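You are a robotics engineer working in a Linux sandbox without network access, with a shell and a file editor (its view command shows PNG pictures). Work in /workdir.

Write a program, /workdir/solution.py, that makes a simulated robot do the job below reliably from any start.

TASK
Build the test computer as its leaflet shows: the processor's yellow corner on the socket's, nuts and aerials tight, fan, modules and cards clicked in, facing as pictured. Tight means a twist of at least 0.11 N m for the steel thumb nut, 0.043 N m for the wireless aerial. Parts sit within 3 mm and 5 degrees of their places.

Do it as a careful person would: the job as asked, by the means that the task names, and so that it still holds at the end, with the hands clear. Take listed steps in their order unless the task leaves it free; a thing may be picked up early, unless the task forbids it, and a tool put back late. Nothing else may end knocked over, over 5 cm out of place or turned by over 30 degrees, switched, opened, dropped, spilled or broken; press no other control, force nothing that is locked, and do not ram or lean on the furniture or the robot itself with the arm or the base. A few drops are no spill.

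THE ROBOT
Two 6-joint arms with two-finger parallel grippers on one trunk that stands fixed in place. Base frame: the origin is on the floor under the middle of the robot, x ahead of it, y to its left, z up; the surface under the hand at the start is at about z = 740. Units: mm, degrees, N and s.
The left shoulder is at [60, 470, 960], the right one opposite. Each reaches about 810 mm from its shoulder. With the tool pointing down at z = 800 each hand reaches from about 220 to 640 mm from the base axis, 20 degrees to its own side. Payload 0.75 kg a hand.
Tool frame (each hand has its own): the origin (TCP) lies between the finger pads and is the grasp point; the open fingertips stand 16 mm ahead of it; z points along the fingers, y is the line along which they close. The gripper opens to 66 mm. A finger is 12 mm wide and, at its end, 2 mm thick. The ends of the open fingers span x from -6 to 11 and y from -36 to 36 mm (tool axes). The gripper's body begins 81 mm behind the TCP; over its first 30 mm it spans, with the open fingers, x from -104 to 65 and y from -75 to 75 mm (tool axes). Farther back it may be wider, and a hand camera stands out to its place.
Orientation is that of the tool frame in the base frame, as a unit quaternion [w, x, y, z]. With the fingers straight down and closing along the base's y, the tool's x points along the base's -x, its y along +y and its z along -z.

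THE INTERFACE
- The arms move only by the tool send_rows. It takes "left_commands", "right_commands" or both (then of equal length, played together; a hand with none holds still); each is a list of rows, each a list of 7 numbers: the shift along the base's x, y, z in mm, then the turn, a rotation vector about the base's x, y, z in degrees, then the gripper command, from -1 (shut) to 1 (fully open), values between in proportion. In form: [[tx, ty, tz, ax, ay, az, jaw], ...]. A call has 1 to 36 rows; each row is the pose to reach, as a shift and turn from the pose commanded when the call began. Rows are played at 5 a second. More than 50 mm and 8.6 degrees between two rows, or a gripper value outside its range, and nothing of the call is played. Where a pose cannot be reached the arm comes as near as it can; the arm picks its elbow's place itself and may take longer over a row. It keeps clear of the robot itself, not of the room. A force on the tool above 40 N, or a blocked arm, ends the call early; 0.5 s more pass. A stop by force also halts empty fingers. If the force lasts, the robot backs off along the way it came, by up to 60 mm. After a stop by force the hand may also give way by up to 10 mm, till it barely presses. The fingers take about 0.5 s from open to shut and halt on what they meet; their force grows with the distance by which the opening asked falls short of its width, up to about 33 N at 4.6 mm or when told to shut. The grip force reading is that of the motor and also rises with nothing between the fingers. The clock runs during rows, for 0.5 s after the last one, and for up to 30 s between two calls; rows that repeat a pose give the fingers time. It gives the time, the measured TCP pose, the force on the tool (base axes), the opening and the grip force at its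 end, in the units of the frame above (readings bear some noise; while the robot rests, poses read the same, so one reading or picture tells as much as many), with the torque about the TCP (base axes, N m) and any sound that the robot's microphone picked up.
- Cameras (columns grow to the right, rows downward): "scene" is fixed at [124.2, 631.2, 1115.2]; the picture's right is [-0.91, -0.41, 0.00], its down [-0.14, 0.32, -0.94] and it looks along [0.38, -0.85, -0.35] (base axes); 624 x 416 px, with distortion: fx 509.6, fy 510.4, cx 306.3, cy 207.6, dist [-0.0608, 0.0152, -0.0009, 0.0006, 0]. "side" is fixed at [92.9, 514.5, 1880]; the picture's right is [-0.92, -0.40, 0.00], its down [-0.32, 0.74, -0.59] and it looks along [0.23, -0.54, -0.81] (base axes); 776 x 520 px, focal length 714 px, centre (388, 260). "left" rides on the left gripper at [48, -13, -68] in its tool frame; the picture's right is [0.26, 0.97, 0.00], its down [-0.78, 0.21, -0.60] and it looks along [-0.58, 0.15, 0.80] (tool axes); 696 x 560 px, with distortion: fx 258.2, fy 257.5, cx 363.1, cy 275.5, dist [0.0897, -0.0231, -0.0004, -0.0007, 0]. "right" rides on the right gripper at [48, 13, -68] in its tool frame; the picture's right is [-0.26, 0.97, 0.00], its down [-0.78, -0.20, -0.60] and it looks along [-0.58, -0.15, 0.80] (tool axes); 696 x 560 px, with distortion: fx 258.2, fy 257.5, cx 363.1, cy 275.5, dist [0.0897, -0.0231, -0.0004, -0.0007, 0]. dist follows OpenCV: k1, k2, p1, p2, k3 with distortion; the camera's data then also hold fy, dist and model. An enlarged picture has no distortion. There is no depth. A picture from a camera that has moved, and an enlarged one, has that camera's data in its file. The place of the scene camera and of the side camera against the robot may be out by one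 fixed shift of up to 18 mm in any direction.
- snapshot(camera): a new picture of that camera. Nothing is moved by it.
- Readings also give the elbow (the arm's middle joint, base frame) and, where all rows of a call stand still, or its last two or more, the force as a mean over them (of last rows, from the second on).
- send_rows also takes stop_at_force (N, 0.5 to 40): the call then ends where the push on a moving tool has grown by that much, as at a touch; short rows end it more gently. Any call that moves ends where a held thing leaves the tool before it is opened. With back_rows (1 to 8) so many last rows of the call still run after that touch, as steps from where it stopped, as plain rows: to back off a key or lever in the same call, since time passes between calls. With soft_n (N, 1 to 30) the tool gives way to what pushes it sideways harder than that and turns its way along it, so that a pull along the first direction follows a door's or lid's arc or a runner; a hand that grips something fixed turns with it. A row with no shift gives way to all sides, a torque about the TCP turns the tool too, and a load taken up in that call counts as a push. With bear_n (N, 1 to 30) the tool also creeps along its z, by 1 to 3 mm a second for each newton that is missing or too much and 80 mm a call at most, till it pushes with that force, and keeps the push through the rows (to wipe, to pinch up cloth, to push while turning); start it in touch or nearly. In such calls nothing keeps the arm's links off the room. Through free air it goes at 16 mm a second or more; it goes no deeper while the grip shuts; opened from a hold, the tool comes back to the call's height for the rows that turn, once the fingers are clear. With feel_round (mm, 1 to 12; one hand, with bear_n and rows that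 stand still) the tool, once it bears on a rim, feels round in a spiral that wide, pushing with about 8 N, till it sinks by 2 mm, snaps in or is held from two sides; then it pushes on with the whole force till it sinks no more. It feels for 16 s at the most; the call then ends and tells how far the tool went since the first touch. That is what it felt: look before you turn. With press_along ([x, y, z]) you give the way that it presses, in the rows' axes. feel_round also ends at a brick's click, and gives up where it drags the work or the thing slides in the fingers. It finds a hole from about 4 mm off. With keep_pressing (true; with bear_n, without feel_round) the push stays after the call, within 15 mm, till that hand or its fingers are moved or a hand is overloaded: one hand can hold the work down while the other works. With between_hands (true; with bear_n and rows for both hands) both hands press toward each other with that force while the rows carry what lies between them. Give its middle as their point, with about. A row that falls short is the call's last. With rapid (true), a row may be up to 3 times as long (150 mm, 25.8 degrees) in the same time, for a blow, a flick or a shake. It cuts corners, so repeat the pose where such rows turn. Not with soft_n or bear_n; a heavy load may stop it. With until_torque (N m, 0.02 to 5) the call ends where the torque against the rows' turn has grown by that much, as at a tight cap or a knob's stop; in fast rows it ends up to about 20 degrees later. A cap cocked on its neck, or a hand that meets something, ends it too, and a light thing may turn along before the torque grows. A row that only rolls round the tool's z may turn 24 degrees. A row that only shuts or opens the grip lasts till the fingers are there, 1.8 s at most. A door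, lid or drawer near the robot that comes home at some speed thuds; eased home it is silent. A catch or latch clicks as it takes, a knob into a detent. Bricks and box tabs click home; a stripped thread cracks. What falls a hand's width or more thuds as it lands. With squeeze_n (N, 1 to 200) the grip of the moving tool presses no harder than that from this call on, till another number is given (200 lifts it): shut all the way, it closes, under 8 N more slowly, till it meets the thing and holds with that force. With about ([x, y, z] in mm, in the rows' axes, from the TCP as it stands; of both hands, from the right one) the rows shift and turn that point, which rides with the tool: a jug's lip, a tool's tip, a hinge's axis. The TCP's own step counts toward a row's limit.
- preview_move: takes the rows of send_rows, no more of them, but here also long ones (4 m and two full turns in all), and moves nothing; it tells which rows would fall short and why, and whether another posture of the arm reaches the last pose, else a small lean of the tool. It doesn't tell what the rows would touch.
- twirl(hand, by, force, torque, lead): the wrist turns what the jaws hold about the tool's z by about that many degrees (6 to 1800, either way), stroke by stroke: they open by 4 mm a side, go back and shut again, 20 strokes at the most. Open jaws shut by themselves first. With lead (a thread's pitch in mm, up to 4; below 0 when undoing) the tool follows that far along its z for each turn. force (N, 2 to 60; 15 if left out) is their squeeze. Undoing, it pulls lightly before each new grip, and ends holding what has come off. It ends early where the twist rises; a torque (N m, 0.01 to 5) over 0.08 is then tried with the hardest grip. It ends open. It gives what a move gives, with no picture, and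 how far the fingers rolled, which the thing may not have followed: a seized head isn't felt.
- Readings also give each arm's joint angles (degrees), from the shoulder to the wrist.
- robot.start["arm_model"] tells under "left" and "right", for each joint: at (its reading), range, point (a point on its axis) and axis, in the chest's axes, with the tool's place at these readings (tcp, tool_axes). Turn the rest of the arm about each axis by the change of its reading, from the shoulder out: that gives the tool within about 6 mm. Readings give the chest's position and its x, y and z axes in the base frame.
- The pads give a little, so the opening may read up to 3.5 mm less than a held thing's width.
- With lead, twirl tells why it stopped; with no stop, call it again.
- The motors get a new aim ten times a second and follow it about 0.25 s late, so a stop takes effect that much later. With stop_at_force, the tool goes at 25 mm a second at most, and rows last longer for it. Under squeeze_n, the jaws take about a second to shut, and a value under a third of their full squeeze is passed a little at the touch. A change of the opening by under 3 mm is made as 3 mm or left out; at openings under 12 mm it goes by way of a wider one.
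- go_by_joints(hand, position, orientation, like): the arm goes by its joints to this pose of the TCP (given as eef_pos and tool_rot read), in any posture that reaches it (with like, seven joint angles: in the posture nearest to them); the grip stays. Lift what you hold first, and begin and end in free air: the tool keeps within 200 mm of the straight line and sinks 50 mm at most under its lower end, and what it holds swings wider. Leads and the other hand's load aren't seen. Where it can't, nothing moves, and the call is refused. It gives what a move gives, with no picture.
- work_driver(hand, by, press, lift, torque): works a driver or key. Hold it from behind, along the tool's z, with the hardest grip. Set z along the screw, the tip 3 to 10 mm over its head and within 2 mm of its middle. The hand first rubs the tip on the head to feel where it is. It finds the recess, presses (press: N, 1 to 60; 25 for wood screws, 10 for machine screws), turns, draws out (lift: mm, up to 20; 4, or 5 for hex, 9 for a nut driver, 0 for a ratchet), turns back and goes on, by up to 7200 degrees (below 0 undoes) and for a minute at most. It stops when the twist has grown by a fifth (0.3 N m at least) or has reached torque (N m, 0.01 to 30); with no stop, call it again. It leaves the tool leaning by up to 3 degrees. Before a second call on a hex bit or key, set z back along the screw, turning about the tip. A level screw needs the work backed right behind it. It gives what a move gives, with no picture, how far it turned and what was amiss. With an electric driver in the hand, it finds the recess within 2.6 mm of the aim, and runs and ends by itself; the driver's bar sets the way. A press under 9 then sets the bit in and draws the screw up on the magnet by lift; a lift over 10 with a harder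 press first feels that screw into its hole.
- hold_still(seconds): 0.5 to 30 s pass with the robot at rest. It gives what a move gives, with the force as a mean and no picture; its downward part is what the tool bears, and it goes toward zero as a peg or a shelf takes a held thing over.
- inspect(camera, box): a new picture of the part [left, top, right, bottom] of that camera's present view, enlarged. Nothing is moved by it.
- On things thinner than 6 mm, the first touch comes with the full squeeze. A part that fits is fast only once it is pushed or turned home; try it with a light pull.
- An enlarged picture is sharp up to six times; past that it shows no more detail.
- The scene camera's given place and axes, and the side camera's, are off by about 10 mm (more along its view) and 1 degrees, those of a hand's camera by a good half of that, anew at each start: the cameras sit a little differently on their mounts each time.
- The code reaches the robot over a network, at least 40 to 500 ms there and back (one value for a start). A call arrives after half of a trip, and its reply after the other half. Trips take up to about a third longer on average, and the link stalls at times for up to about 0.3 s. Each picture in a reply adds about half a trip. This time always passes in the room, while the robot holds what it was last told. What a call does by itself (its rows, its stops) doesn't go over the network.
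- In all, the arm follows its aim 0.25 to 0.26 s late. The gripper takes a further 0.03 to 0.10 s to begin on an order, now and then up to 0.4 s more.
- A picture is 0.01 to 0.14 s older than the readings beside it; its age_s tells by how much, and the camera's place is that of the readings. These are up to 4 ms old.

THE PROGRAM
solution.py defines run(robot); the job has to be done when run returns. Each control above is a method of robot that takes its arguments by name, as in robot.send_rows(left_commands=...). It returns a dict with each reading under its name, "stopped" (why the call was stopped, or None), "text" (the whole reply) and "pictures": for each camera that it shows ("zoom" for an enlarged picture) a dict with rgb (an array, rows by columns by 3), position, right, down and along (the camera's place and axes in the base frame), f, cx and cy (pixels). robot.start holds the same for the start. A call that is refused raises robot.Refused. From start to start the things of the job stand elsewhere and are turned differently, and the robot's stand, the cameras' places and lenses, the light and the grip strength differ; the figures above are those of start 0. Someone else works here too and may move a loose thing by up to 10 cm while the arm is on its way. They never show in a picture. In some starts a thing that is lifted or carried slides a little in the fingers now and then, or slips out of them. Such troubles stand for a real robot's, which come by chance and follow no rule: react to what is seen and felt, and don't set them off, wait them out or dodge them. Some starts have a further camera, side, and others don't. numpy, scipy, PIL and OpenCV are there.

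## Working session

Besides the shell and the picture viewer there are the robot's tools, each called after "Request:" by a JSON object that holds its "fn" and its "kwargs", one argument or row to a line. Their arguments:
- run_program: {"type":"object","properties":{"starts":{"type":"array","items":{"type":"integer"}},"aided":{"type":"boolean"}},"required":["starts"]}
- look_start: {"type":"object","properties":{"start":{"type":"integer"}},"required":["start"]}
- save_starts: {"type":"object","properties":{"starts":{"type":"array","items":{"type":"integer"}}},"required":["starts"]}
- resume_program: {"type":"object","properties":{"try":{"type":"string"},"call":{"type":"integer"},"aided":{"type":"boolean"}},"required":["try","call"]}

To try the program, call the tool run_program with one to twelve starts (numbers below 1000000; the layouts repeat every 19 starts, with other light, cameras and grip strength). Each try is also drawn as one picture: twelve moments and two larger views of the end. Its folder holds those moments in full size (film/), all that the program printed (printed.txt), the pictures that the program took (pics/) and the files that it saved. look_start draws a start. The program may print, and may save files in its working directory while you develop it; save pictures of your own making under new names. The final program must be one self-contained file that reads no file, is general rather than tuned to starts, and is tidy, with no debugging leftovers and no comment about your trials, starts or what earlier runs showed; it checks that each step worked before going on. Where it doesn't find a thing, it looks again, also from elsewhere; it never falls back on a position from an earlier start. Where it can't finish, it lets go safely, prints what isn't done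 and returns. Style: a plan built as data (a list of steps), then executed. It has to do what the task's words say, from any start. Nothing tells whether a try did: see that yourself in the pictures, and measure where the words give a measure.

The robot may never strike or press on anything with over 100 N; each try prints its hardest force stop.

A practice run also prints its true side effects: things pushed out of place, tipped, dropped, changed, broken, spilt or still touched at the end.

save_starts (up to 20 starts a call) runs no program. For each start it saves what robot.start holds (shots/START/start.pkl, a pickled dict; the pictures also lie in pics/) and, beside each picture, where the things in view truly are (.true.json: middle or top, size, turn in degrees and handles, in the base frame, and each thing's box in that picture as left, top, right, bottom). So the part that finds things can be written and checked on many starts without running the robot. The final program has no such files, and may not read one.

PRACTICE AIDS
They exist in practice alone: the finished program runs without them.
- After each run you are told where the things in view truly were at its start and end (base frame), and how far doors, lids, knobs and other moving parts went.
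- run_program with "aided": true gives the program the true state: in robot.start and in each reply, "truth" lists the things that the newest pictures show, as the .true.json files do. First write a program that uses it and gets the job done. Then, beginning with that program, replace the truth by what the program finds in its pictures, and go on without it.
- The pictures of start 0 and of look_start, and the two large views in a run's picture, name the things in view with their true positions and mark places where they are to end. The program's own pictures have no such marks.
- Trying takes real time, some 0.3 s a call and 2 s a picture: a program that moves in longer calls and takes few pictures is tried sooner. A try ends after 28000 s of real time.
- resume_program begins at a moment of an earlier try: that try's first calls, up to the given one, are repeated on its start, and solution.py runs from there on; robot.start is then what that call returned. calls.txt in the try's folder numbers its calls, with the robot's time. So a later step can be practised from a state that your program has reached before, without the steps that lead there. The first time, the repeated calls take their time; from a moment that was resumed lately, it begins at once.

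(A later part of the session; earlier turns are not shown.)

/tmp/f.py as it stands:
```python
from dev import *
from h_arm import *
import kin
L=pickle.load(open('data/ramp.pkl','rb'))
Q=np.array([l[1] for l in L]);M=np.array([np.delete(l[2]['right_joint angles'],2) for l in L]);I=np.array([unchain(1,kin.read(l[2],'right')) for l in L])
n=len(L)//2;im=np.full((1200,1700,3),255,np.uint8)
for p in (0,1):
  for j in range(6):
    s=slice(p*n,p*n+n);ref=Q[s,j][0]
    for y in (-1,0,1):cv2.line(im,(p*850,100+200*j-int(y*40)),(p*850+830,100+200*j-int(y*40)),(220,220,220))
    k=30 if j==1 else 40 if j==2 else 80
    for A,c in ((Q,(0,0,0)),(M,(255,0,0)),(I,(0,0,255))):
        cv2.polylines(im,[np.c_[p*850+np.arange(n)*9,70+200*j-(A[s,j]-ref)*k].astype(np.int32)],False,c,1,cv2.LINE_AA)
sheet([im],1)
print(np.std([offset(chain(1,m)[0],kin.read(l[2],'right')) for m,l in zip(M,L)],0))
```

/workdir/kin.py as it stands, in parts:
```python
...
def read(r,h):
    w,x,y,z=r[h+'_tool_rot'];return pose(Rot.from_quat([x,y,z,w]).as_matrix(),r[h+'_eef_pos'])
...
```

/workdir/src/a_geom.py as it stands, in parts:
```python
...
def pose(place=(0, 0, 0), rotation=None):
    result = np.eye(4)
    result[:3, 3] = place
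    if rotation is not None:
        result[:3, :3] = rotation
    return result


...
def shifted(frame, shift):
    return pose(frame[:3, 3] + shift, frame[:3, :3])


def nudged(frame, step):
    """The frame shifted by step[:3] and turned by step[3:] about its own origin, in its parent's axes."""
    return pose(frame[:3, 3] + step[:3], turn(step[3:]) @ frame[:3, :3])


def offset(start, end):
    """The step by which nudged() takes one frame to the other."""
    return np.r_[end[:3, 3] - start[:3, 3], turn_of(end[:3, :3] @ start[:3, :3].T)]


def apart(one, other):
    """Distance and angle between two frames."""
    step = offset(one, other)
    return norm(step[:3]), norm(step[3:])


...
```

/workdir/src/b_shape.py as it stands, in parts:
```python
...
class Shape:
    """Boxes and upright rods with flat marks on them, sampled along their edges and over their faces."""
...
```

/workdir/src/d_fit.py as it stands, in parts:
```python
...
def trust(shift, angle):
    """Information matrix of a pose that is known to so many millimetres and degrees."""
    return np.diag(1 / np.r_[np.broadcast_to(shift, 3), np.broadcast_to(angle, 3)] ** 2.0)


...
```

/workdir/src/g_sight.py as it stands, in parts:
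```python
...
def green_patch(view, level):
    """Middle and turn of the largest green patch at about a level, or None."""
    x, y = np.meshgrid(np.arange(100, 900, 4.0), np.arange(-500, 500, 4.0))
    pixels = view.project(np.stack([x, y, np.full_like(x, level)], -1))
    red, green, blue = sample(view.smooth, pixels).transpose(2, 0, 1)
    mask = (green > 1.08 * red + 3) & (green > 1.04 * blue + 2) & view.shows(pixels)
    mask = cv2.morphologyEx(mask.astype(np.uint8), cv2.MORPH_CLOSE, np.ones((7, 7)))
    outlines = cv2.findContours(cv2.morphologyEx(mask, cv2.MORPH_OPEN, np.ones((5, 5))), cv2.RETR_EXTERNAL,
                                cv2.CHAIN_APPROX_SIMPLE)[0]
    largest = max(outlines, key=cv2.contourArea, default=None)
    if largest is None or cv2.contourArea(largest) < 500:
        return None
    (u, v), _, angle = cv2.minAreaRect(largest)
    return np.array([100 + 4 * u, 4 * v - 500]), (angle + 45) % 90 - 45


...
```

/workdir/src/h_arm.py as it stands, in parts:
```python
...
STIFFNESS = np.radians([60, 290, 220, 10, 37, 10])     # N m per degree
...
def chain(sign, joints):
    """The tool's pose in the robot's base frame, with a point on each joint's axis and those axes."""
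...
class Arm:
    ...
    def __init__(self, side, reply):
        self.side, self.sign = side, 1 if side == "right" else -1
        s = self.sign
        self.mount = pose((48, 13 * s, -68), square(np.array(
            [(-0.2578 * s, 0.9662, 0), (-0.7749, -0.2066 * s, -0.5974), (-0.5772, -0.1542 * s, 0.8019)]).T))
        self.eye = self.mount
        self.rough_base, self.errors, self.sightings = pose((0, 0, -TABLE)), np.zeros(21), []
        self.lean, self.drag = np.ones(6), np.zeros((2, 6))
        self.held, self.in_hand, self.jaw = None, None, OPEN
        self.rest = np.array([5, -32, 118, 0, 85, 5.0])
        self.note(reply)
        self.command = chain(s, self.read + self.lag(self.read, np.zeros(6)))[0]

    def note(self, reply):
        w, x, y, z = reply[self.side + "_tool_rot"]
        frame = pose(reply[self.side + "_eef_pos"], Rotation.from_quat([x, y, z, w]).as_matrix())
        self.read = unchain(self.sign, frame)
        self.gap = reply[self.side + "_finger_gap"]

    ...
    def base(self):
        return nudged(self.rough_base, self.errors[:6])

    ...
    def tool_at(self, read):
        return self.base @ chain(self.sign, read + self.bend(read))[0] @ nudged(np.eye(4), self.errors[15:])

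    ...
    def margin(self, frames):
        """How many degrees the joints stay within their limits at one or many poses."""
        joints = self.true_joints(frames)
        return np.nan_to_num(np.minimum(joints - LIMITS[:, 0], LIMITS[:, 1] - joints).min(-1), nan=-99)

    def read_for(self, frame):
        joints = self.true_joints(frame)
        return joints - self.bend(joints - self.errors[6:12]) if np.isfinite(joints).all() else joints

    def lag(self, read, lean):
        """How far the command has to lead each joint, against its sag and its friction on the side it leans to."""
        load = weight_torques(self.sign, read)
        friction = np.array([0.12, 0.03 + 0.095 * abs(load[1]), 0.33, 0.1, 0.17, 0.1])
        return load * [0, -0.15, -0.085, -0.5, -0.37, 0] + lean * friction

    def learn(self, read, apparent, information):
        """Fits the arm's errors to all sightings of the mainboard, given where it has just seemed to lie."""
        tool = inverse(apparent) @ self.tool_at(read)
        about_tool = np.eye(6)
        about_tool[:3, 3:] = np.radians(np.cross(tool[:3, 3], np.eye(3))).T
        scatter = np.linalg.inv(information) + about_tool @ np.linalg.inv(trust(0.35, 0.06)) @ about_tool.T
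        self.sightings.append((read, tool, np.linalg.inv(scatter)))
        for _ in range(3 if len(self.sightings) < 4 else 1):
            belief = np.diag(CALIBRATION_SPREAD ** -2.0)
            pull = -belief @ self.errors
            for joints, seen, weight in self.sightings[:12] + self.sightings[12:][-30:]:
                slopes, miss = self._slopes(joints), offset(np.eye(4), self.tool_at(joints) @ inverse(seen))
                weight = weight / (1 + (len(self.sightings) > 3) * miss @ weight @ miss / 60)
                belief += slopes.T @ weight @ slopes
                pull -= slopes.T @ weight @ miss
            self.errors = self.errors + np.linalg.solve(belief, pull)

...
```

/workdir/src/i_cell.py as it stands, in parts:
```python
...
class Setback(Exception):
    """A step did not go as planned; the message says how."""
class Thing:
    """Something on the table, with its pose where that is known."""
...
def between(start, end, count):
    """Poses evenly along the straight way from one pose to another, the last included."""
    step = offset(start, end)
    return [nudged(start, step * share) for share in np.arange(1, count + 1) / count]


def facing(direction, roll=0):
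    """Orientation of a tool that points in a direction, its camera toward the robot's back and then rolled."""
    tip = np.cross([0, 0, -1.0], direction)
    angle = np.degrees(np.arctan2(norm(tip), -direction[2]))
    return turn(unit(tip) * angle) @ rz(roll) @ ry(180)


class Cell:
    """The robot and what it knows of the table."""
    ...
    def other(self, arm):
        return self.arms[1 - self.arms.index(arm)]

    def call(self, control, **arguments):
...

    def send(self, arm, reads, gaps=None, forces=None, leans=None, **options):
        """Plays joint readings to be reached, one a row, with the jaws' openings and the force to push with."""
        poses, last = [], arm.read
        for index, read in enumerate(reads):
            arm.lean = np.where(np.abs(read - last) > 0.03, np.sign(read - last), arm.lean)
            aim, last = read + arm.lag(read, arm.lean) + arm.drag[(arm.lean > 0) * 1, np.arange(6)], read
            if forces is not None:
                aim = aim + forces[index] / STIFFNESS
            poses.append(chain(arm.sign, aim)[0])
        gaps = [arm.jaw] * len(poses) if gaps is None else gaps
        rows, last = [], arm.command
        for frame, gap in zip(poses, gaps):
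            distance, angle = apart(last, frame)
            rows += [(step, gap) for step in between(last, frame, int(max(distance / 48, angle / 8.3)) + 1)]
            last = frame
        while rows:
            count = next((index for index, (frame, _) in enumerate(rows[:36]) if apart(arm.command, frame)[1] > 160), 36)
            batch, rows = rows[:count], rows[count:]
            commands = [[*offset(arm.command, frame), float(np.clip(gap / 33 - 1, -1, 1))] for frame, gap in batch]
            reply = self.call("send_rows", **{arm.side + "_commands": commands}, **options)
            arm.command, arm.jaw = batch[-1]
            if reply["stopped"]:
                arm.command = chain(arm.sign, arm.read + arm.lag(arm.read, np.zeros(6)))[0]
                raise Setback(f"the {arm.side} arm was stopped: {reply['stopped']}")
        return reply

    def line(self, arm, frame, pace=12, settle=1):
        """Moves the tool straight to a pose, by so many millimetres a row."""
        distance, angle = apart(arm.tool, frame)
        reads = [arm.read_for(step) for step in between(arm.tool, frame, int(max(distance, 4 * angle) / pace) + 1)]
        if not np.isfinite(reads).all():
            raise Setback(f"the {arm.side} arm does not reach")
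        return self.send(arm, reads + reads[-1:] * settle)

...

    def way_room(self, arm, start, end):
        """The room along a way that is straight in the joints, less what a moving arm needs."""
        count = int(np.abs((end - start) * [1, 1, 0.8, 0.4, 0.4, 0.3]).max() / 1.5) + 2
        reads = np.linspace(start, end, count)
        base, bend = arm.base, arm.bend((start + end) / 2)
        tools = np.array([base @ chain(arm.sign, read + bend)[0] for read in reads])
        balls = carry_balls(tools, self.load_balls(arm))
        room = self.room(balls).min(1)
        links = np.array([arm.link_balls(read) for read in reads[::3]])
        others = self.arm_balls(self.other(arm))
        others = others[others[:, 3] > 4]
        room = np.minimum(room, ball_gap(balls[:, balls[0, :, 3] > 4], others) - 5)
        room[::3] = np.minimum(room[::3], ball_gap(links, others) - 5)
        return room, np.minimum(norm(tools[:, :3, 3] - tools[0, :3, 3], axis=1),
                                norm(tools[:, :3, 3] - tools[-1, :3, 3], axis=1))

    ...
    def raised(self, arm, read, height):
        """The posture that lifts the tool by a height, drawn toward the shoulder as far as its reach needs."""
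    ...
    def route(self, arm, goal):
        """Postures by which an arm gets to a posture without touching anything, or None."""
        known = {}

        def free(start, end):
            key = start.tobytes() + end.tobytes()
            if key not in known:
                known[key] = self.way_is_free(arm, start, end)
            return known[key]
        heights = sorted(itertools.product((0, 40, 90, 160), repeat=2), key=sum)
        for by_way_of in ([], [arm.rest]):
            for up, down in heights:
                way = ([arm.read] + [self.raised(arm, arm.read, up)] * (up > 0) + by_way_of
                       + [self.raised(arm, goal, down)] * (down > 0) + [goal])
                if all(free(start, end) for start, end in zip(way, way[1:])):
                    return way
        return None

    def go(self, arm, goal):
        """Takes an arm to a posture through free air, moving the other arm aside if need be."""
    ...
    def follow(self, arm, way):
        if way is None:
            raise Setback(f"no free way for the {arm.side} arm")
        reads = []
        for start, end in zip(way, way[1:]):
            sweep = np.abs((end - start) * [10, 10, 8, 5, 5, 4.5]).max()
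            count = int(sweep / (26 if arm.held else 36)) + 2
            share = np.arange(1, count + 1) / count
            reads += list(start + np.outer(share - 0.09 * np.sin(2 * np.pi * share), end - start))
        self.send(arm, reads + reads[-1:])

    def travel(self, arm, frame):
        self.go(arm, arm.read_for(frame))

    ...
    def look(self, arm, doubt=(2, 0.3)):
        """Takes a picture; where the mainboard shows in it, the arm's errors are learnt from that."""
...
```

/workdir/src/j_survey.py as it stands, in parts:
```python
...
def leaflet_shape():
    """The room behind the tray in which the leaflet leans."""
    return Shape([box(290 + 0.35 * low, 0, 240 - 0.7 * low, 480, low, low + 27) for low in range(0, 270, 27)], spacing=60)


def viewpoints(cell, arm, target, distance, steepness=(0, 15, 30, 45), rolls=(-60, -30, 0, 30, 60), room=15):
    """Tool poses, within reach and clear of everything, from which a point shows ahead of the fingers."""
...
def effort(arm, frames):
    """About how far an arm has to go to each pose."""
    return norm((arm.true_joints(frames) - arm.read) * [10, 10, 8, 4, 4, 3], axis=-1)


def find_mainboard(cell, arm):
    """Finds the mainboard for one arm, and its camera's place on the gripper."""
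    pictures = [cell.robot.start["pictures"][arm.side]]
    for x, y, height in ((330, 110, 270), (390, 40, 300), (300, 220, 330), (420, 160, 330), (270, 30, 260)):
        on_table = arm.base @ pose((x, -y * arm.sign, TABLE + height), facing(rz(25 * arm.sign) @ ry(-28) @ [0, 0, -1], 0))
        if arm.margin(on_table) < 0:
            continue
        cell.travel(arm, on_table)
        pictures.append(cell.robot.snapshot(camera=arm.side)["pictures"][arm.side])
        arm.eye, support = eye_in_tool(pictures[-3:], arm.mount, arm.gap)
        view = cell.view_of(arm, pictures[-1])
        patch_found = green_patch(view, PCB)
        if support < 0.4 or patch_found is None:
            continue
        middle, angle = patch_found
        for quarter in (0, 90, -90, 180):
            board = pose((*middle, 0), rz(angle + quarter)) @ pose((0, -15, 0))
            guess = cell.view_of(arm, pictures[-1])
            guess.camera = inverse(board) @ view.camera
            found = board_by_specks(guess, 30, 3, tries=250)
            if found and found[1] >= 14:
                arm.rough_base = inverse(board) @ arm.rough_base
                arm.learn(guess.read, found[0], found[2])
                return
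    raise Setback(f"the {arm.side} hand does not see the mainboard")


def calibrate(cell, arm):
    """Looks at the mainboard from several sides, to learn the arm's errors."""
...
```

Request:
{"fn": "run_program", "kwargs": {
  "starts": [13]
}}

```text
start 13: the program ran to its end; ended at 254 s after 188 calls; force stops 0; side effects: none; picture: runs/014_start13/film.png
truly, at the start (base frame, mm): processor middle [420.0, 130.0, 765.0], turned -90.0 degrees; copper heat sink middle [423.0, 282.0, 766.0], turned 155.0 degrees; steel thumb nut middle [623.0, 170.0, 760.0], turned 177.0 degrees; steel thumb nut middle [652.0, 333.0, 748.0], turned 85.0 degrees; cooler fan middle [354.0, 6.0, 755.0], turned -100.0 degrees; red memory stick middle [595.0, -255.0, 773.0], turned -90.0 degrees; red memory stick middle [595.0, -300.0, 773.0], turned -90.0 degrees; yellow power module middle [387.0, -386.0, 759.0], turned -174.0 degrees; orange drive module middle [550.0, -365.0, 778.0], turned -90.0 degrees; graphics card middle [475.0, -322.0, 787.0], turned -90.0 degrees; blue sound card middle [415.0, -322.0, 780.0], turned -90.0 degrees; wireless aerial middle [640.0, 250.0, 803.0], turned -90.0 degrees; wireless aerial middle [585.0, 195.0, 803.0], turned -90.0 degrees; test bench mainboard middle [540.0, -70.0, 774.0], turned -90.0 degrees; computer parts board middle [525.0, -70.0, 751.0], turned -90.0 degrees
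truly, at the end (base frame, mm): processor middle [420.0, 130.0, 765.0], turned -90.0 degrees; copper heat sink middle [423.0, 282.0, 766.0], turned 155.0 degrees; steel thumb nut middle [623.0, 170.0, 760.0], turned 177.0 degrees; steel thumb nut middle [652.0, 333.0, 748.0], turned 85.0 degrees; cooler fan middle [354.0, 6.0, 755.0], turned -100.0 degrees; red memory stick middle [595.0, -255.0, 773.0], turned -90.0 degrees; red memory stick middle [595.0, -300.0, 773.0], turned -90.0 degrees; yellow power module middle [387.0, -386.0, 759.0], turned -174.0 degrees; orange drive module middle [550.0, -365.0, 778.0], turned -90.0 degrees; graphics card middle [475.0, -322.0, 787.0], turned -90.0 degrees; blue sound card middle [415.0, -322.0, 780.0], turned -90.0 degrees; wireless aerial middle [640.0, 250.0, 803.0], turned -90.0 degrees; wireless aerial middle [585.0, 195.0, 803.0], turned -90.0 degrees; test bench mainboard middle [540.0, -70.0, 774.0], turned -90.0 degrees; computer parts board middle [525.0, -70.0, 751.0], turned -90.0 degrees
```

```bash
cd /workdir; ./py /tmp/f.py
```

```text
[0.23 0.25 0.33 0.06 0.06 0.06]
```

View /tmp/a.png

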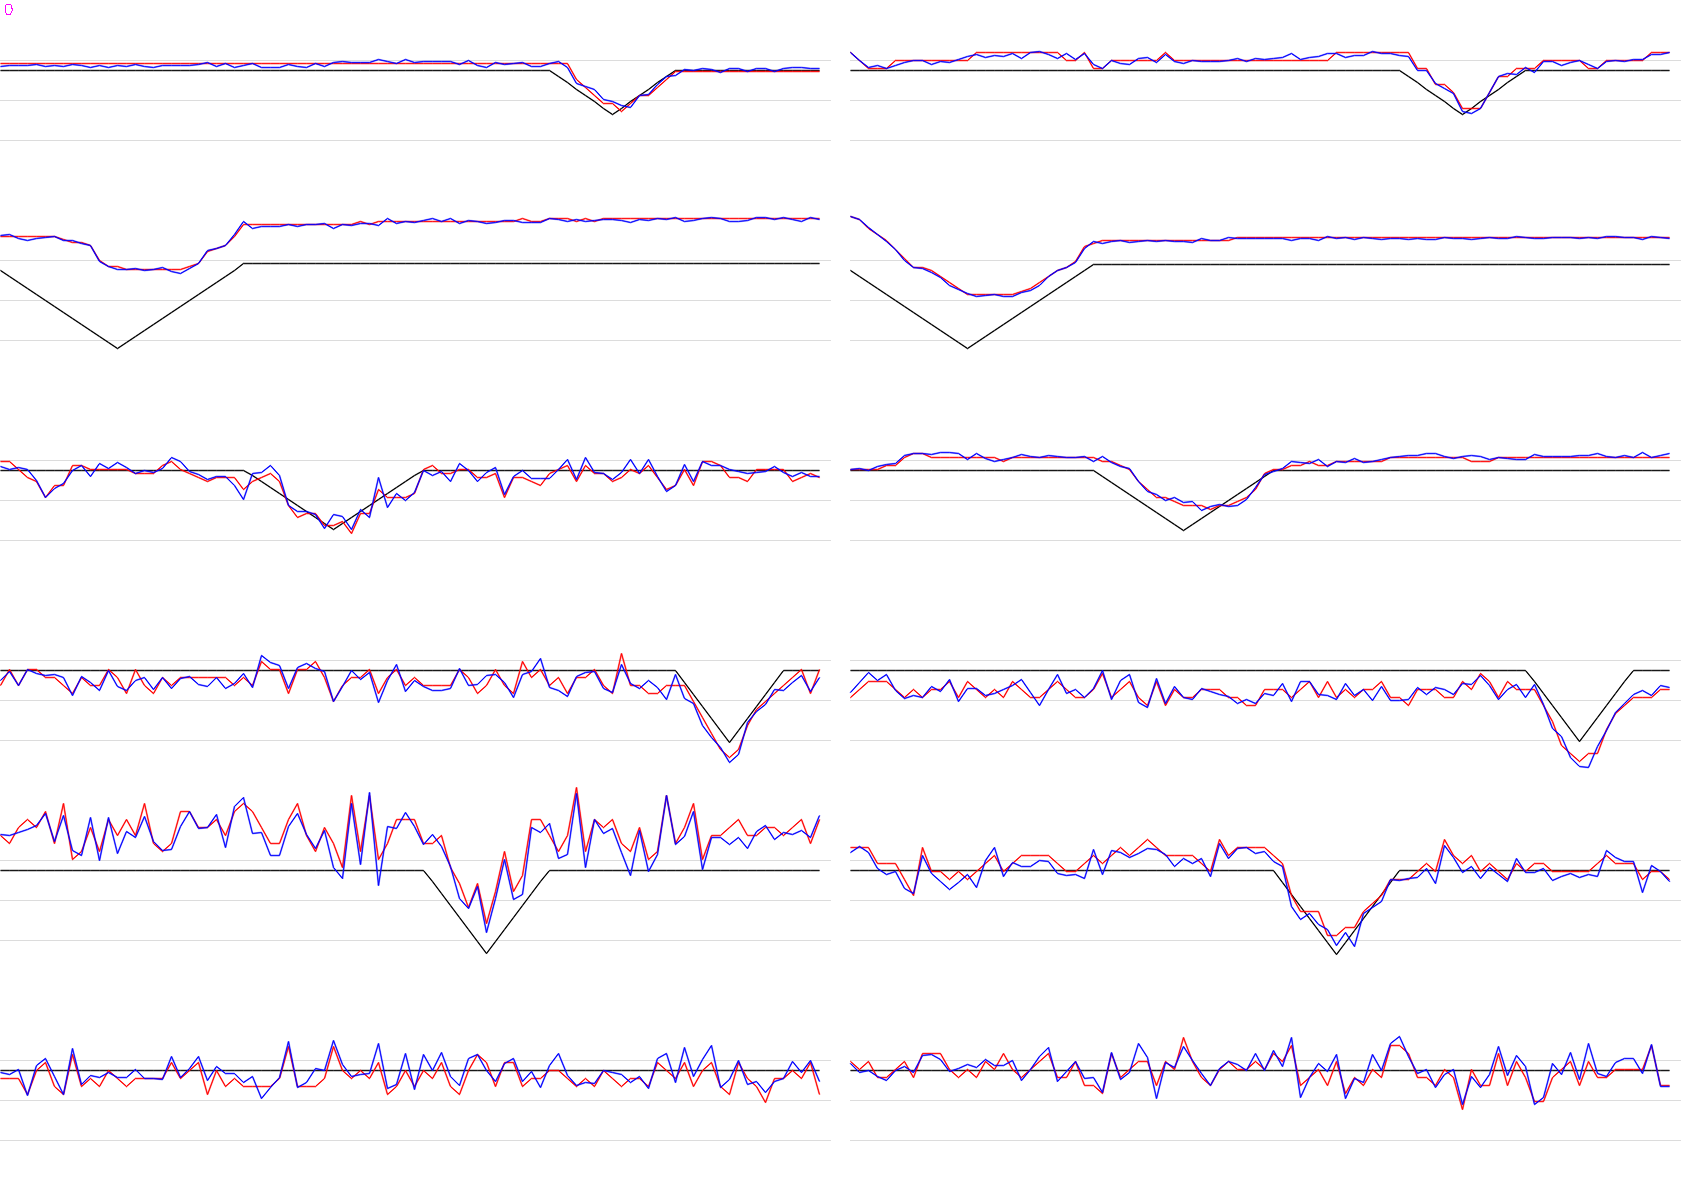

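```bash
cd /workdir; cat > /tmp/f.py <<'E'
from dev import *
from h_arm import *
import kin
L=pickle.load(open('data/ramp.pkl','rb'));n=len(L)//2
for p in (0,1):
    l=[x for x in L[p*n:p*n+n] if x[0] in (4,0,3,'hold')]
    E=np.array([offset(chain(1,q)[0],kin.read(r,'right')) for _,q,r in l]);print(E.mean(0),E.std(0),np.diff(E,axis=0).std(0)/1.41)
    print(E[-8:])
    print(np.array([r['right_force'] for _,q,r in l[-8:]]))
    print(np.array([r['right_joint angles'] for _,q,r in l[-8:]]))
print(L[-1][2]['text'])
E
./py /tmp/f.py; sed -n 20,24p runs/014_start13/calls.txt
```

```text
[ -0.83  -0.67 -17.    -1.34   1.23   0.07] [0.68 0.61 1.14 0.14 0.13 0.14] [0.48 0.45 0.9  0.13 0.13 0.13]
[[ -0.95  -0.86 -18.18  -1.42   1.37   0.14]
 [ -1.04  -1.2  -18.58  -1.59   1.36   0.26]
 [ -0.74  -1.33 -18.38  -1.44   1.35   0.1 ]
 [ -0.54  -1.27 -18.18  -1.55   1.24   0.1 ]
 [ -0.54  -0.67 -16.48  -1.25   1.23  -0.07]
 [ -1.04  -0.77 -16.78  -1.31   1.32   0.05]
 [ -0.14  -0.97 -17.38  -1.36   1.2   -0.09]
 [ -1.14  -1.07 -17.18  -1.47   1.38   0.15]]
[[-5.  -5.2 -0.9]
 [-1.4 -1.6 -1.3]
 [ 0.2 -0.9  0.3]
 [-6.3 -5.5 -2.5]
 [ 2.4  1.8  0.8]
 [ 0.4  0.5  0.4]
 [ 6.1  5.1  1.2]
 [ 2.7  3.3  0.2]]
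[[42.1 46.   0.  44.3 -0.4 60.1  9.9]
 [42.1 46.   0.  44.3 -0.3 60.2  9.7]
 [42.1 46.   0.  44.3 -0.2 60.2 10. ]
 [42.1 46.   0.  44.3 -0.1 60.1 10. ]
 [42.1 46.   0.  44.   0.  60.2 10.1]
 [42.1 46.   0.  44.1  0.1 60.3 10. ]
 [42.1 46.   0.  44.2 -0.2 60.  10.2]
 [42.1 46.   0.  44.1  0.1 60.3  9.8]]
[-0.46 -0.12 -8.29 -0.8   0.87  0.17] [0.46 0.48 0.51 0.1  0.13 0.18] [0.36 0.26 0.16 0.09 0.12 0.17]
[[-1.17 -0.79 -8.98 -0.98  1.1   0.31]
 [-0.96 -0.3  -8.84 -0.88  1.12  0.12]
 [-0.85 -0.51 -8.91 -0.89  1.09  0.04]
 [-0.74 -0.43 -8.77 -0.91  1.04  0.07]
 [-0.14 -0.03 -8.67 -0.73  0.72  0.12]
 [-0.84 -0.03 -8.77 -0.91  1.06 -0.04]
 [-1.04  0.37 -8.67 -0.77  0.89  0.41]
 [-0.84  0.47 -8.67 -0.75  0.78  0.39]]
[[-2.1 -1.4 -1.2]
 [ 0.9  0.   0.1]
 [-1.1 -0.3 -1.1]
 [-0.3 -0.4 -0.7]
 [ 4.   2.1  1. ]
 [ 1.5  0.6  0. ]
 [-0.3  0.6  0. ]
 [ 3.2  1.3  2. ]]
[[30.   4.4  0.  95.3 19.5 70.3 -0.2]
 [30.   4.4  0.  95.3 19.7 70.2 -0.1]
 [30.   4.4  0.  95.3 19.8 70.2 -0.1]
 [30.   4.4  0.  95.3 19.9 70.2 -0.1]
 [30.   4.4  0.  95.3 19.9 70.  -0.1]
 [30.1  4.4  0.  95.3 19.9 70.1  0.2]
 [30.1  4.4  0.  95.3 20.  70.1 -0.3]
 [30.1  4.4  0.  95.3 20.  70.  -0.3]]
time_s: 253.4
left_eef_pos: [280.5, 450.0, 1067.1]
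left_tool_rot: [0.077, -0.001, 0.997, -0.007]
left_force: [0.5, 0.4, 0.5]
left_torque: [0.0, -0.06, -0.04]
left_finger_gap: 65.9
left_finger_force: 0.1
left_joint angles: [5.2, -32.0, 0.0, 118.5, 0.0, 84.8, 5.3]
left_elbow: [-48.1, 480.1, 1246.2]
right_eef_pos: [387.2, -206.1, 1018.4]
right_tool_rot: [0.042, -0.214, 0.958, 0.185]
right_force: [3.2, 1.3, 2.0]
right_torque: [-0.05, 0.08, 0.04]
right_finger_gap: 65.9
right_finger_force: 0.1
right_joint angles: [30.1, 4.4, 0.0, 95.3, 20.0, 70.0, -0.3]
right_elbow: [130.9, -429.1, 1254.9]
right joints allow a turn about the tool's z of: [170.0, -170.0]
chest position: [0.0, 0.1, 959.9]
chest axes: [[1.0, 0.0, 0.0], [0.0, 1.0, 0.0], [0.0, 0.0, 1.0]]
20 35.4 s send_rows
21 36.6 s send_rows
22 37.9 s send_rows
23 39.2 s send_rows
24 40.5 s send_rows
```

```bash
cd /workdir
python3 - <<'E'
import re
s=open('/workdir/src/h_arm.py').read()
s=s.replace("""(-0.5772, -0.1542 * s, 0.8019)]).T))
""","""(-0.5772, -0.1542 * s, 0.8019)]).T))
        self.mount = nudged(self.mount, np.array([-0.4, -0.42 * s, 0.15, -0.01 * s, 0.045, -0.1 * s]))
""")
s=s.replace("self.lean, self.drag = np.ones(6), np.zeros((2, 6))","self.lean, self.trim = np.zeros(6), np.zeros(6)")
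s=s.replace("        self.command = chain(s, self.read + self.lag(self.read, np.zeros(6)))[0]\n","        self.start_afresh()\n")
s=s.replace("    def note(self, reply):",'''    def start_afresh(self):
        """Takes the pose that is read for the one that was asked."""
        self.aim, self.lean, self.trim = self.read, np.zeros(6), np.zeros(6)
        self.command = chain(self.sign, self.read + self.lag(self.read, self.lean))[0]

    def note(self, reply):''')
s=s.replace("friction = np.array([0.12, 0.03 + 0.095 * abs(load[1]), 0.33, 0.1, 0.17, 0.1])","friction = np.array([0.08, 0.085 * abs(load[1]), 0.25, 0.04, 0.08, 0.04])")
s=s.replace("    def learn(self, read",'''    def correction(self, miss):
        """The change of the joints that makes up for a small miss, sparing those that have much friction."""
        tool, points, axes = chain(self.sign, self.read)
        slopes = np.c_[np.radians(np.cross(axes, tool[:3, 3] - points)), axes].T
        back = self.base[:3, :3].T
        weight = slopes.T @ trust(0.2, 0.4)
        return np.linalg.solve(weight @ slopes + np.diag(np.array([0.2, 0.4, 0.2, 1, 1, 1]) ** -2.0),
                               weight @ np.r_[back @ miss[:3], back @ miss[3:]])

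    def learn(self, read''')
open('/workdir/src/h_arm.py','w').write(s)
s=open('/workdir/src/i_cell.py').read()
a=s.index("    def send(self");b=s.index("        gaps = [arm.jaw]")
s=s[:a]+'''    def send(self, arm, reads, gaps=None, loads=None, wiggle=0, **options):
        """Plays joint readings to be reached, one a row, with the jaws' openings and the joint torques to push with.

        The arm passes over very small changes of its aim; a wiggle about the tool's axis makes it take them up.
        """
        poses = []
        for index, read in enumerate(reads):
            arm.lean = np.clip(arm.lean + (read - arm.aim) / 0.08, -1, 1)
            arm.trim = arm.trim * np.exp(-np.abs(read - arm.aim).max() / 25)
            arm.aim = read
            aim = read + arm.lag(read, arm.lean) + arm.trim + (0 if loads is None else loads[index] / STIFFNESS)
            aim[5] += wiggle * (-1) ** index * (index < len(reads) - 1)
            poses.append(chain(arm.sign, aim)[0])
'''+s[b:]
s=s.replace("                arm.command = chain(arm.sign, arm.read + arm.lag(arm.read, np.zeros(6)))[0]\n","                arm.start_afresh()\n")
a=s.index("    def line(self");b=s.index("    def way_room")
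s=s[:a]+'''    def line(self, arm, frame, pace=12, **options):
        """Moves the tool straight to a pose, by so many millimetres a row."""
        start = arm.tool_at(arm.aim)
        distance, angle = apart(start, frame)
        reads = [arm.read_for(step) for step in between(start, frame, int(max(distance, 4 * angle) / pace) + 1)]
        if not np.isfinite(reads).all():
            raise Setback(f"the {arm.side} arm does not reach")
        return self.send(arm, reads + reads[-1:] * 2, **options)

    def trim(self, arm, share=0.8):
        """Corrects the commands to come by a share of how far the tool now is from its aim."""
        change = share * arm.correction(offset(arm.tool, arm.tool_at(arm.aim)))
        arm.lean = np.where(np.abs(change) > 0.15, np.sign(change), arm.lean)
        arm.trim = np.clip(arm.trim + change, -1.5, 1.5)

    def settle(self, arm, frame, within=0.6, tries=6, pace=8):
        """Brings the tool to a pose in free air; its height may be out by half as much again."""
        for attempt in range(tries):
            self.line(arm, frame, pace, wiggle=1.2)
            miss = offset(arm.tool, frame)
            if norm(miss[:2]) < within and abs(miss[2]) < 1.5 * within and norm(miss[3:]) < 1:
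                return True
            self.trim(arm, 0.9 if norm(miss[:3]) > 1.5 else 0.6)
        return False

'''+s[b:]
s=s.replace("way = ([arm.read] + [self.raised(arm, arm.read, up)]","way = ([arm.aim] + [self.raised(arm, arm.aim, up)]")
open('/workdir/src/i_cell.py','w').write(s)
s=open('/workdir/src/g_sight.py').read()
s=s.replace("x, y = np.meshgrid(np.arange(100, 900, 4.0), np.arange(-500, 500, 4.0))","corner = view.camera[:2, 3] - 500\n    x, y = np.meshgrid(corner[0] + np.arange(0, 1000, 4), corner[1] + np.arange(0, 1000, 4))").replace("np.array([100 + 4 * u, 4 * v - 500])","corner + [4 * u, 4 * v]")
open('/workdir/src/g_sight.py','w').write(s)
s=open('/workdir/src/j_survey.py').read()
s=s.replace("""            board = pose((*middle, 0), rz(angle + quarter)) @ pose((0, -15, 0))""","""            board = pose((*middle, 0), rz(angle + quarter)) @ pose((0, -15, 0))""")
open('/workdir/src/j_survey.py','w').write(s)
E
cat > solution.py <<'E'
import sys,pickle,time;sys.path[:0]=['/workdir/src','/workdir']
from j_survey import *
np.set_printoptions(precision=2,suppress=True,linewidth=170)
def run(robot):
    cell=Cell(robot);t=time.time()
    for arm in cell.arms: cell.go(arm,arm.rest)
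    for arm in cell.arms:
        cell.things=[]
        find_mainboard(cell,arm)
        o=cell.other(arm)
        if not o.sightings:o.rough_base=arm.base
        cell.things=[Thing('room',Shape([box(0,0,600,1000,0,115)],spacing=100),np.eye(4)),Thing('leaflet',leaflet_shape(),np.eye(4))]
        vs=calibrate(cell,arm);print([v.found and v.found[1] for v in vs],arm.errors)
        rng=np.random.default_rng(0)
        for p,tilt in (((-100,-250,170),0),((-20,-100,160),25),((30,0,160),40),((-100,0,160),10)):
            T=pose(np.array(p)*[1,arm.sign,1],facing(rz(40*arm.sign)@ry(-tilt)@[0,0,-1],40*arm.sign))
            if arm.margin(T)<0:continue
            cell.travel(arm,shifted(T,[0,0,30]));print('q',arm.read,offset(arm.tool,shifted(T,[0,0,30])))
            for k in range(2):
                G=shifted(T,[0,0,-5*k]);out=[]
                for i in range(4):
                    cell.settle(arm,G,tries=1,within=0);out.append(offset(arm.tool,G)[:3])
                print(*out)
        v=cell.look(arm);print(offset(arm.tool,arm.tool_at(v.read)))
        cell.go(arm,arm.rest)
E
```

```text
(no output)
```

Request:
{"fn": "run_program", "kwargs": {
  "starts": [13]
}}

```text
start 13: the program ran to its end; ended at 166 s after 92 calls; force stops 0; side effects: none; picture: runs/015_start13/film.png
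truly, at the start (base frame, mm): processor middle [420.0, 130.0, 765.0], turned -90.0 degrees; copper heat sink middle [423.0, 282.0, 766.0], turned 155.0 degrees; steel thumb nut middle [623.0, 170.0, 760.0], turned 177.0 degrees; steel thumb nut middle [652.0, 333.0, 748.0], turned 85.0 degrees; cooler fan middle [354.0, 6.0, 755.0], turned -100.0 degrees; red memory stick middle [595.0, -255.0, 773.0], turned -90.0 degrees; red memory stick middle [595.0, -300.0, 773.0], turned -90.0 degrees; yellow power module middle [387.0, -386.0, 759.0], turned -174.0 degrees; orange drive module middle [550.0, -365.0, 778.0], turned -90.0 degrees; graphics card middle [475.0, -322.0, 787.0], turned -90.0 degrees; blue sound card middle [415.0, -322.0, 780.0], turned -90.0 degrees; wireless aerial middle [640.0, 250.0, 803.0], turned -90.0 degrees; wireless aerial middle [585.0, 195.0, 803.0], turned -90.0 degrees; test bench mainboard middle [540.0, -70.0, 774.0], turned -90.0 degrees; computer parts board middle [525.0, -70.0, 751.0], turned -90.0 degrees
truly, at the end (base frame, mm): processor middle [420.0, 130.0, 765.0], turned -90.0 degrees; copper heat sink middle [423.0, 282.0, 766.0], turned 155.0 degrees; steel thumb nut middle [623.0, 170.0, 760.0], turned 177.0 degrees; steel thumb nut middle [652.0, 333.0, 748.0], turned 85.0 degrees; cooler fan middle [354.0, 6.0, 755.0], turned -100.0 degrees; red memory stick middle [595.0, -255.0, 773.0], turned -90.0 degrees; red memory stick middle [595.0, -300.0, 773.0], turned -90.0 degrees; yellow power module middle [387.0, -386.0, 759.0], turned -174.0 degrees; orange drive module middle [550.0, -365.0, 778.0], turned -90.0 degrees; graphics card middle [475.0, -322.0, 787.0], turned -90.0 degrees; blue sound card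 middle [415.0, -322.0, 780.0], turned -90.0 degrees; wireless aerial middle [640.0, 250.0, 803.0], turned -90.0 degrees; wireless aerial middle [585.0, 195.0, 803.0], turned -90.0 degrees
[74, 75, 76, 43, 51, 47] [-14.8   -2.85  -0.83  -0.05   0.11  -0.58   0.14  -0.27   0.19  -1.65  -0.01   1.92   0.01  -0.     0.06   0.05  -0.14  -0.13   0.03   0.04  -0.01]
q [36.9  25.99 76.24  1.63 77.9  -4.04] [-0.68  0.33  0.46 -0.01 -0.21 -0.26]
[ 0.22  0.57 -0.08] [0.21 0.18 1.32] [ 0.2  -0.01  2.1 ] [1.02 0.06 1.24]
[-0.77  0.21 -1.79] [-0.56  0.41 -1.48] [-0.06  0.2   1.12] [ 0.04 -0.3   1.32]
q [43.87 44.58 49.45 -0.74 61.32  3.46] [-0.17 -0.27  1.19 -0.19 -0.25 -0.13]
[ 0.34 -0.32  0.26] [0.45 0.58 0.37] [ 1.04 -0.32  3.08] [ 0.35  0.37 -1.52]
[-0.21  0.33  0.27] [0.06 0.02 1.76] [-0.53  0.21 -0.62] [-1.41  0.14 -2.93]
[-1.09 -0.39 -0.02  0.01  0.23  0.14]
[41, 52, 80, 50, 54, 56] [-13.59   1.74   0.79  -0.23  -0.2    0.89   0.13  -0.08   0.8   -2.48   0.05   1.83   0.    -0.02  -0.05   0.27   0.09  -0.2   -0.09  -0.07   0.01]
q [ 20.59  13.15  96.28   2.43  70.22 -20.47] [-1.17 -0.45  2.29  0.2   0.02  0.02]
[-0.09  0.18  1.54] [ 0.13 -0.4   0.28] [-0.16 -1.13  0.4 ] [ 0.23 -0.72  0.29]
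[ 0.15 -0.64 -0.44] [-0.31 -0.24 -0.22] [ 1.18  1.   -0.23] [-0.62 -0.06  0.17]
q [ 31.06  24.78  83.53   7.2   46.85 -12.41] [ 0.45 -0.14 -0.07  0.29 -0.12  0.06]
[ 0.42 -0.76 -1.57] [ 1.05 -0.25  1.53] [0.44 0.55 1.81] [-0.46  0.71  1.69]
[-1.99 -0.38 -3.87] [ 0.59 -0.05  0.33] [ 0.2  -0.06  0.53] [-0.09  0.7   1.59]
q [36.66 37.11 68.06  5.77 34.66 -6.11] [-0.13  0.94  0.53 -0.02 -0.26  0.13]
[-0.75 -0.8   0.44] [0.28 0.98 1.89] [-0.55 -0.52  1.01] [0.8  0.29 2.33]
[-1.29 -0.69 -3.58] [-0.23  0.01 -1.17] [ 0.67 -0.08  0.31] [0.47 0.31 0.6 ]
q [46.08 34.61 64.23  1.66 70.98  5.02] [ 0.48 -0.45  2.07  0.1  -0.24 -0.21]
[ 0.46 -0.47  1.17] [0.26 0.04 2.16] [ 0.86  0.64 -0.32] [-0.2  -0.59 -0.98]
[-1.07 -1.3  -1.89] [-0.13  0.65 -0.25] [0.48 0.67 2.15] [0.49 0.47 1.67]
[-0.5  -0.22 -0.14  0.02  0.03  0.  ]
```

```bash
cd /workdir; python3 - <<'E'
s=open('/workdir/src/i_cell.py').read()
s=s.replace("loads=None, wiggle=0, **options):","loads=None, wiggle=0, relax=False, **options):")
s=s.replace("""        gaps = [arm.jaw] * len(poses) if""","""        if relax:
            arm.lean = arm.lean * 0.0
            poses.append(chain(arm.sign, arm.aim + arm.lag(arm.aim, arm.lean) + arm.trim)[0])
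        gaps = [arm.jaw] * len(poses) if""")
open('/workdir/src/i_cell.py','w').write(s)
s=open('solution.py').read()
a=s.index("            cell.travel(arm,shifted(T,[0,0,30]))");b=s.index("        v=cell.look")
s=s[:a]+'''            for relax in (False,True,False,True):
                cell.travel(arm,shifted(T,[0,0,40]));out=[];arm.trim*=0
                for z in (15,10,6,3,0):
                    G=shifted(T,[0,0,z]);cell.line(arm,G,6,relax=relax);out.append(offset(arm.tool,G)[:3]);cell.trim(arm,.6)
                time.sleep(2);cell.call('hold_still',seconds=1);out.append(offset(arm.tool,G)[:3])
                print(int(relax),*np.round(out,1));log.append((relax,out))
'''+s[b:]+'''    for r in (False,True):
        A=np.array([o for x,o in log if x==r]);print(r,A.mean(0).T,A.std(0).T,sep='\\n')
'''
s=s.replace("cell=Cell(robot);","cell=Cell(robot);log=[];")
open('solution.py','w').write(s)
E
```

```text
(no output)
```

Request:
{"fn": "run_program", "kwargs": {
  "starts": [0]
}}

```text
start 0: the program ran to its end; ended at 374 s after 202 calls; force stops 0; side effects: none; picture: runs/016_start0/film.png
truly, at the start (base frame, mm): processor middle [320.0, 80.0, 765.0], turned -90.0 degrees; copper heat sink middle [299.0, 169.0, 767.0], turned -71.0 degrees; steel thumb nut middle [542.0, 106.0, 759.0], turned -170.0 degrees; steel thumb nut middle [590.0, -116.0, 748.0], turned -131.0 degrees; cooler fan middle [400.0, 80.0, 759.0], turned -90.0 degrees; red memory stick middle [495.0, -305.0, 773.0], turned -90.0 degrees; red memory stick middle [495.0, -350.0, 773.0], turned -90.0 degrees; yellow power module middle [528.0, -475.0, 756.0], turned -90.0 degrees; orange drive module middle [450.0, -415.0, 778.0], turned -90.0 degrees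; graphics card middle [334.0, -472.0, 760.0], turned 162.0 degrees; blue sound card middle [315.0, -372.0, 780.0], turned -90.0 degrees; wireless aerial middle [540.0, 200.0, 803.0], turned -90.0 degrees; wireless aerial middle [485.0, 145.0, 803.0], turned -90.0 degrees; test bench mainboard middle [440.0, -120.0, 774.0], turned -90.0 degrees; computer parts board middle [425.0, -120.0, 751.0], turned -90.0 degrees; test computer leaflet middle [751.0, -116.0, 873.0], turned -99.0 degrees
truly, at the end (base frame, mm): processor middle [320.0, 80.0, 765.0], turned -90.0 degrees; copper heat sink middle [299.0, 169.0, 767.0], turned -71.0 degrees; steel thumb nut middle [542.0, 106.0, 759.0], turned -170.0 degrees; steel thumb nut middle [590.0, -116.0, 748.0], turned -131.0 degrees; cooler fan middle [400.0, 80.0, 759.0], turned -90.0 degrees; red memory stick middle [495.0, -305.0, 773.0], turned -90.0 degrees; red memory stick middle [495.0, -350.0, 773.0], turned -90.0 degrees; yellow power module middle [528.0, -475.0, 756.0], turned -90.0 degrees; orange drive module middle [450.0, -415.0, 778.0], turned -90.0 degrees; graphics card middle [334.0, -472.0, 760.0], turned 162.0 degrees; blue sound card middle [315.0, -372.0, 780.0], turned -90.0 degrees; wireless aerial middle [540.0, 200.0, 803.0], turned -90.0 degrees; wireless aerial middle [485.0, 145.0, 803.0], turned -90.0 degrees
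0.1  0.9] [-0.5  0.3 -0.1] [-0.2  0.5 -0.2] [ 0.7 -0.2  0.2] [ 0.4  0.5 -0.1] [0.7 0.2 1.1]
1 [-0.4 -0.3  0.4] [ 0.9 -0.2  1. ] [0.  0.9 0.9] [ 0.   0.9 -0.7] [-0.1  0.5 -0.3] [0.1 0.1 0. ]
[ 0.27  0.52 -0.01 -0.02 -0.01 -0.04]
[61, 70, 58, 76, 75, 57] [-19.05   9.22   6.68  -0.13   0.36  -2.4    0.14  -0.32   0.6   -1.01  -1.55  -1.87   0.    -0.04   0.08   0.3    0.18  -0.01  -0.06  -0.1   -0.01]
0 [ 0.  -0.5 -0.1] [-0.2 -0.6 -0.1] [-0.4 -0.6  0.1] [-0.1 -0.6  0.3] [ 1.  -0.2  0.2] [1.5 0.2 0.7]
1 [ 0.4 -0.1  0.2] [-1.2 -0.7 -0.7] [ 0.5 -0.1  0.4] [0.  0.  0.3] [ 0.  -0.1  0. ] [ 0.  -0.1  0.1]
0 [-0.2  0.1 -0.2] [-0.2  0.1 -0. ] [-0.1  0.2  0.7] [-0.7 -0.  -0.3] [ 0.4 -0.1 -0.1] [0.8 0.2 0.6]
1 [-0.8  0.3 -0.2] [0.9 0.5 0.3] [-0.6  0.3  0.5] [0.5 0.6 0.2] [-1.  -0.4 -0.3] [-0.9 -0.4 -0.1]
0 [-0.5  0.5  0.5] [-0.5  0.2 -0.2] [ 0.1  0.5 -0.7] [-0.8 -0.2  0.2] [-0.3  0.  -0.2] [0.3 0.1 0.6]
1 [-1.  -0.1 -0.7] [-0.2 -0.4  0.1] [-0.5  1.  -0.4] [-0.4 -0.4 -0. ] [ 0.  -0.2  0.2] [ 0.1 -0.1  0.2]
0 [-0.6  0.3 -0.2] [-1.   0.  -0.4] [-0.4  0.1 -0.6] [-0.1  0.4 -0. ] [-0.4  0.2  0.4] [0.2 0.1 1.1]
1 [-0.4 -0.  -0.1] [ 0.1 -0.  -0.6] [-1.2 -0.7  0.1] [0.2 1.5 0.3] [-0.6  0.  -0.2] [-0.5 -0.1 -0.3]
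0 [ 0.3 -0.6 -0. ] [-0.4  0.5 -0.7] [-0.6  0.1 -0.7] [-0.2  0.5 -0.6] [-0.9 -0.  -0.2] [-0.4  0.3  0.7]
1 [-1.4 -1.4 -1.6] [1.1 0.4 0.6] [-0.2 -0.5 -0.2] [0.1 0.7 0.5] [1.  1.  0.3] [ 0.7  0.6 -0.2]
0 [-0.1 -0.1 -0.6] [-0.6  1.5 -0.2] [-0.7 -0.4 -0.9] [-0.   0.2 -0.3] [-0.5 -0.3  0.1] [-0.1  0.1  0.8]
1 [-0.3  0.1 -0. ] [-0.5  0.8 -0.1] [-0.7 -1.1 -1.3] [0.6 0.7 0.5] [0.9 0.8 0.7] [1.  0.1 0.2]
0 [-0.5 -0.3 -0.4] [-0.5 -0.3 -0.5] [-0.1 -0.1 -0.4] [0.6 0.  0.6] [ 0.6  0.  -0.2] [0.6 0.2 0.6]
1 [-0.  -0.3  0.5] [ 0.1  0.3 -1.1] [ 0.  -0.3 -0.9] [-0.5 -0.5 -0.1] [ 0.5 -0.1  0.3] [ 0.5 -0.1  0.3]
0 [-0.  -0.1 -0.1] [-0.3  0.2  0.7] [-0.5  0.1 -0.8] [-0.2  0.5 -0.1] [-0.4  0.  -0.5] [-0.2  0.5  0.1]
1 [-0.5 -0.3 -0.1] [-0.6  0.4 -0.5] [0.3 0.9 0.1] [-0.6 -0.1  0.7] [-0.4 -0.3  0. ] [-0.4 -0.4 -0.2]
[ 0.35  0.46  0.25 -0.11  0.03 -0.04]
False
[[-0.18 -0.47 -0.27 -0.08  0.06  0.38]
 [-0.    0.2   0.1   0.12  0.03  0.1 ]
 [ 0.21 -0.02 -0.15 -0.05  0.02  0.85]]
[[0.48 0.28 0.27 0.4  0.54 0.51]
 [0.35 0.48 0.37 0.32 0.23 0.26]
 [0.6  0.42 0.58 0.33 0.44 0.5 ]]
True
[[-0.47  0.08 -0.16  0.02  0.11  0.11]
 [-0.17  0.18  0.06  0.46  0.15  0.03]
 [ 0.05  0.01 -0.05  0.24  0.03 -0.03]]
[[0.46 0.7  0.55 0.39 0.57 0.51]
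 [0.45 0.45 0.65 0.56 0.42 0.26]
 [0.68 0.6  0.59 0.43 0.38 0.29]]
```

```bash
cd /workdir; df -h . | tail -1
python3 - <<'E'
s=open('/workdir/src/i_cell.py').read()
s=s.replace("loads=None, wiggle=0, relax=False, **options):","loads=None, relax=False, **options):")
s=s.replace("The arm passes over very small changes of its aim; a wiggle about the tool's axis makes it take them up.","With relax, the command ends in the middle of the joints' friction, where they do not creep.")
s=s.replace("            aim[5] += wiggle * (-1) ** index * (index < len(reads) - 1)\n","")
a=s.index("    def settle(self");b=s.index("    def way_room")
s=s[:a]+'''    def close_in(self, arm, frame, direction, stops=(9, 4), relax=False):
        """Comes to a pose along a direction, stopping short of it to make up for the arm's sag and friction."""
        for short in stops:
            self.line(arm, shifted(frame, -short * np.asarray(direction)), 7)
            self.trim(arm)
        return self.line(arm, frame, 5, relax=relax)

'''+s[b:]
s=s.replace("def trim(self, arm, share=0.8)","def trim(self, arm, share=0.6)")
s=s.replace("self.send(arm, reads + reads[-1:])\n","self.send(arm, reads + reads[-1:] * 2, relax=True)\n")
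open('/workdir/src/i_cell.py','w').write(s)
s=open('/workdir/src/j_survey.py').read()
s+='''

def survey(cell, arm, spots):
    """Pictures of some spots of the table."""
    views = []
    for x, y in spots:
        for distance in (290, 340, 400):
            frames = viewpoints(cell, arm, (x, y, MAT), distance, (0, 12, 24, 36), room=25)
            if len(frames):
                cell.travel(arm, frames[np.argmin(effort(arm, frames) + 900 * frames[:, 2, 2])])
                views.append(cell.look(arm))
                break
    return views


def look_round(cell):
    """Finds the mainboard with both hands and takes pictures of all the table around it."""
    for arm in cell.arms:
        cell.go(arm, arm.rest)
    views = []
    for arm in cell.arms:
        find_mainboard(cell, arm)
        other = cell.other(arm)
        if not other.sightings:
            other.rough_base = arm.base
        cell.things = [Thing("unseen things", Shape([box(0, 0, 600, 1000, 0, 115)], spacing=100), np.eye(4)),
                       Thing("leaflet", leaflet_shape(), np.eye(4))]
        views += calibrate(cell, arm)
        views += survey(cell, arm, [(x, -y * arm.sign) for x, y in
                                    ((150, 40), (130, 210), (130, 370), (0, 300), (-130, 370), (-130, 220), (-160, 50))])
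        cell.go(arm, arm.rest)
    for view in views:
        if not view.anchored:
            view.camera = view.arm.tool_at(view.read) @ view.arm.eye
    return views
'''
open('/workdir/src/j_survey.py','w').write(s)
E
cat > solution.py <<'E'
import sys,pickle,time;sys.path[:0]=['/workdir/src','/workdir']
from j_survey import *
def run(robot):
    cell=Cell(robot);vs=look_round(cell)
    pickle.dump(dict(views=[dict(picture=v.picture,camera=v.camera,free=np.packbits(v.free>.5),side=v.arm.side,anchored=v.anchored,read=v.read) for v in vs],
      arms=[{k:getattr(a,k) for k in ('eye','errors','rough_base','sightings')} for a in cell.arms]),open('survey.pkl','wb'))
    print(len(vs),sum(v.anchored for v in vs),round(time.process_time()))
E
```

```text
/dev/vda        252G  3.4G   78G   5% /
```

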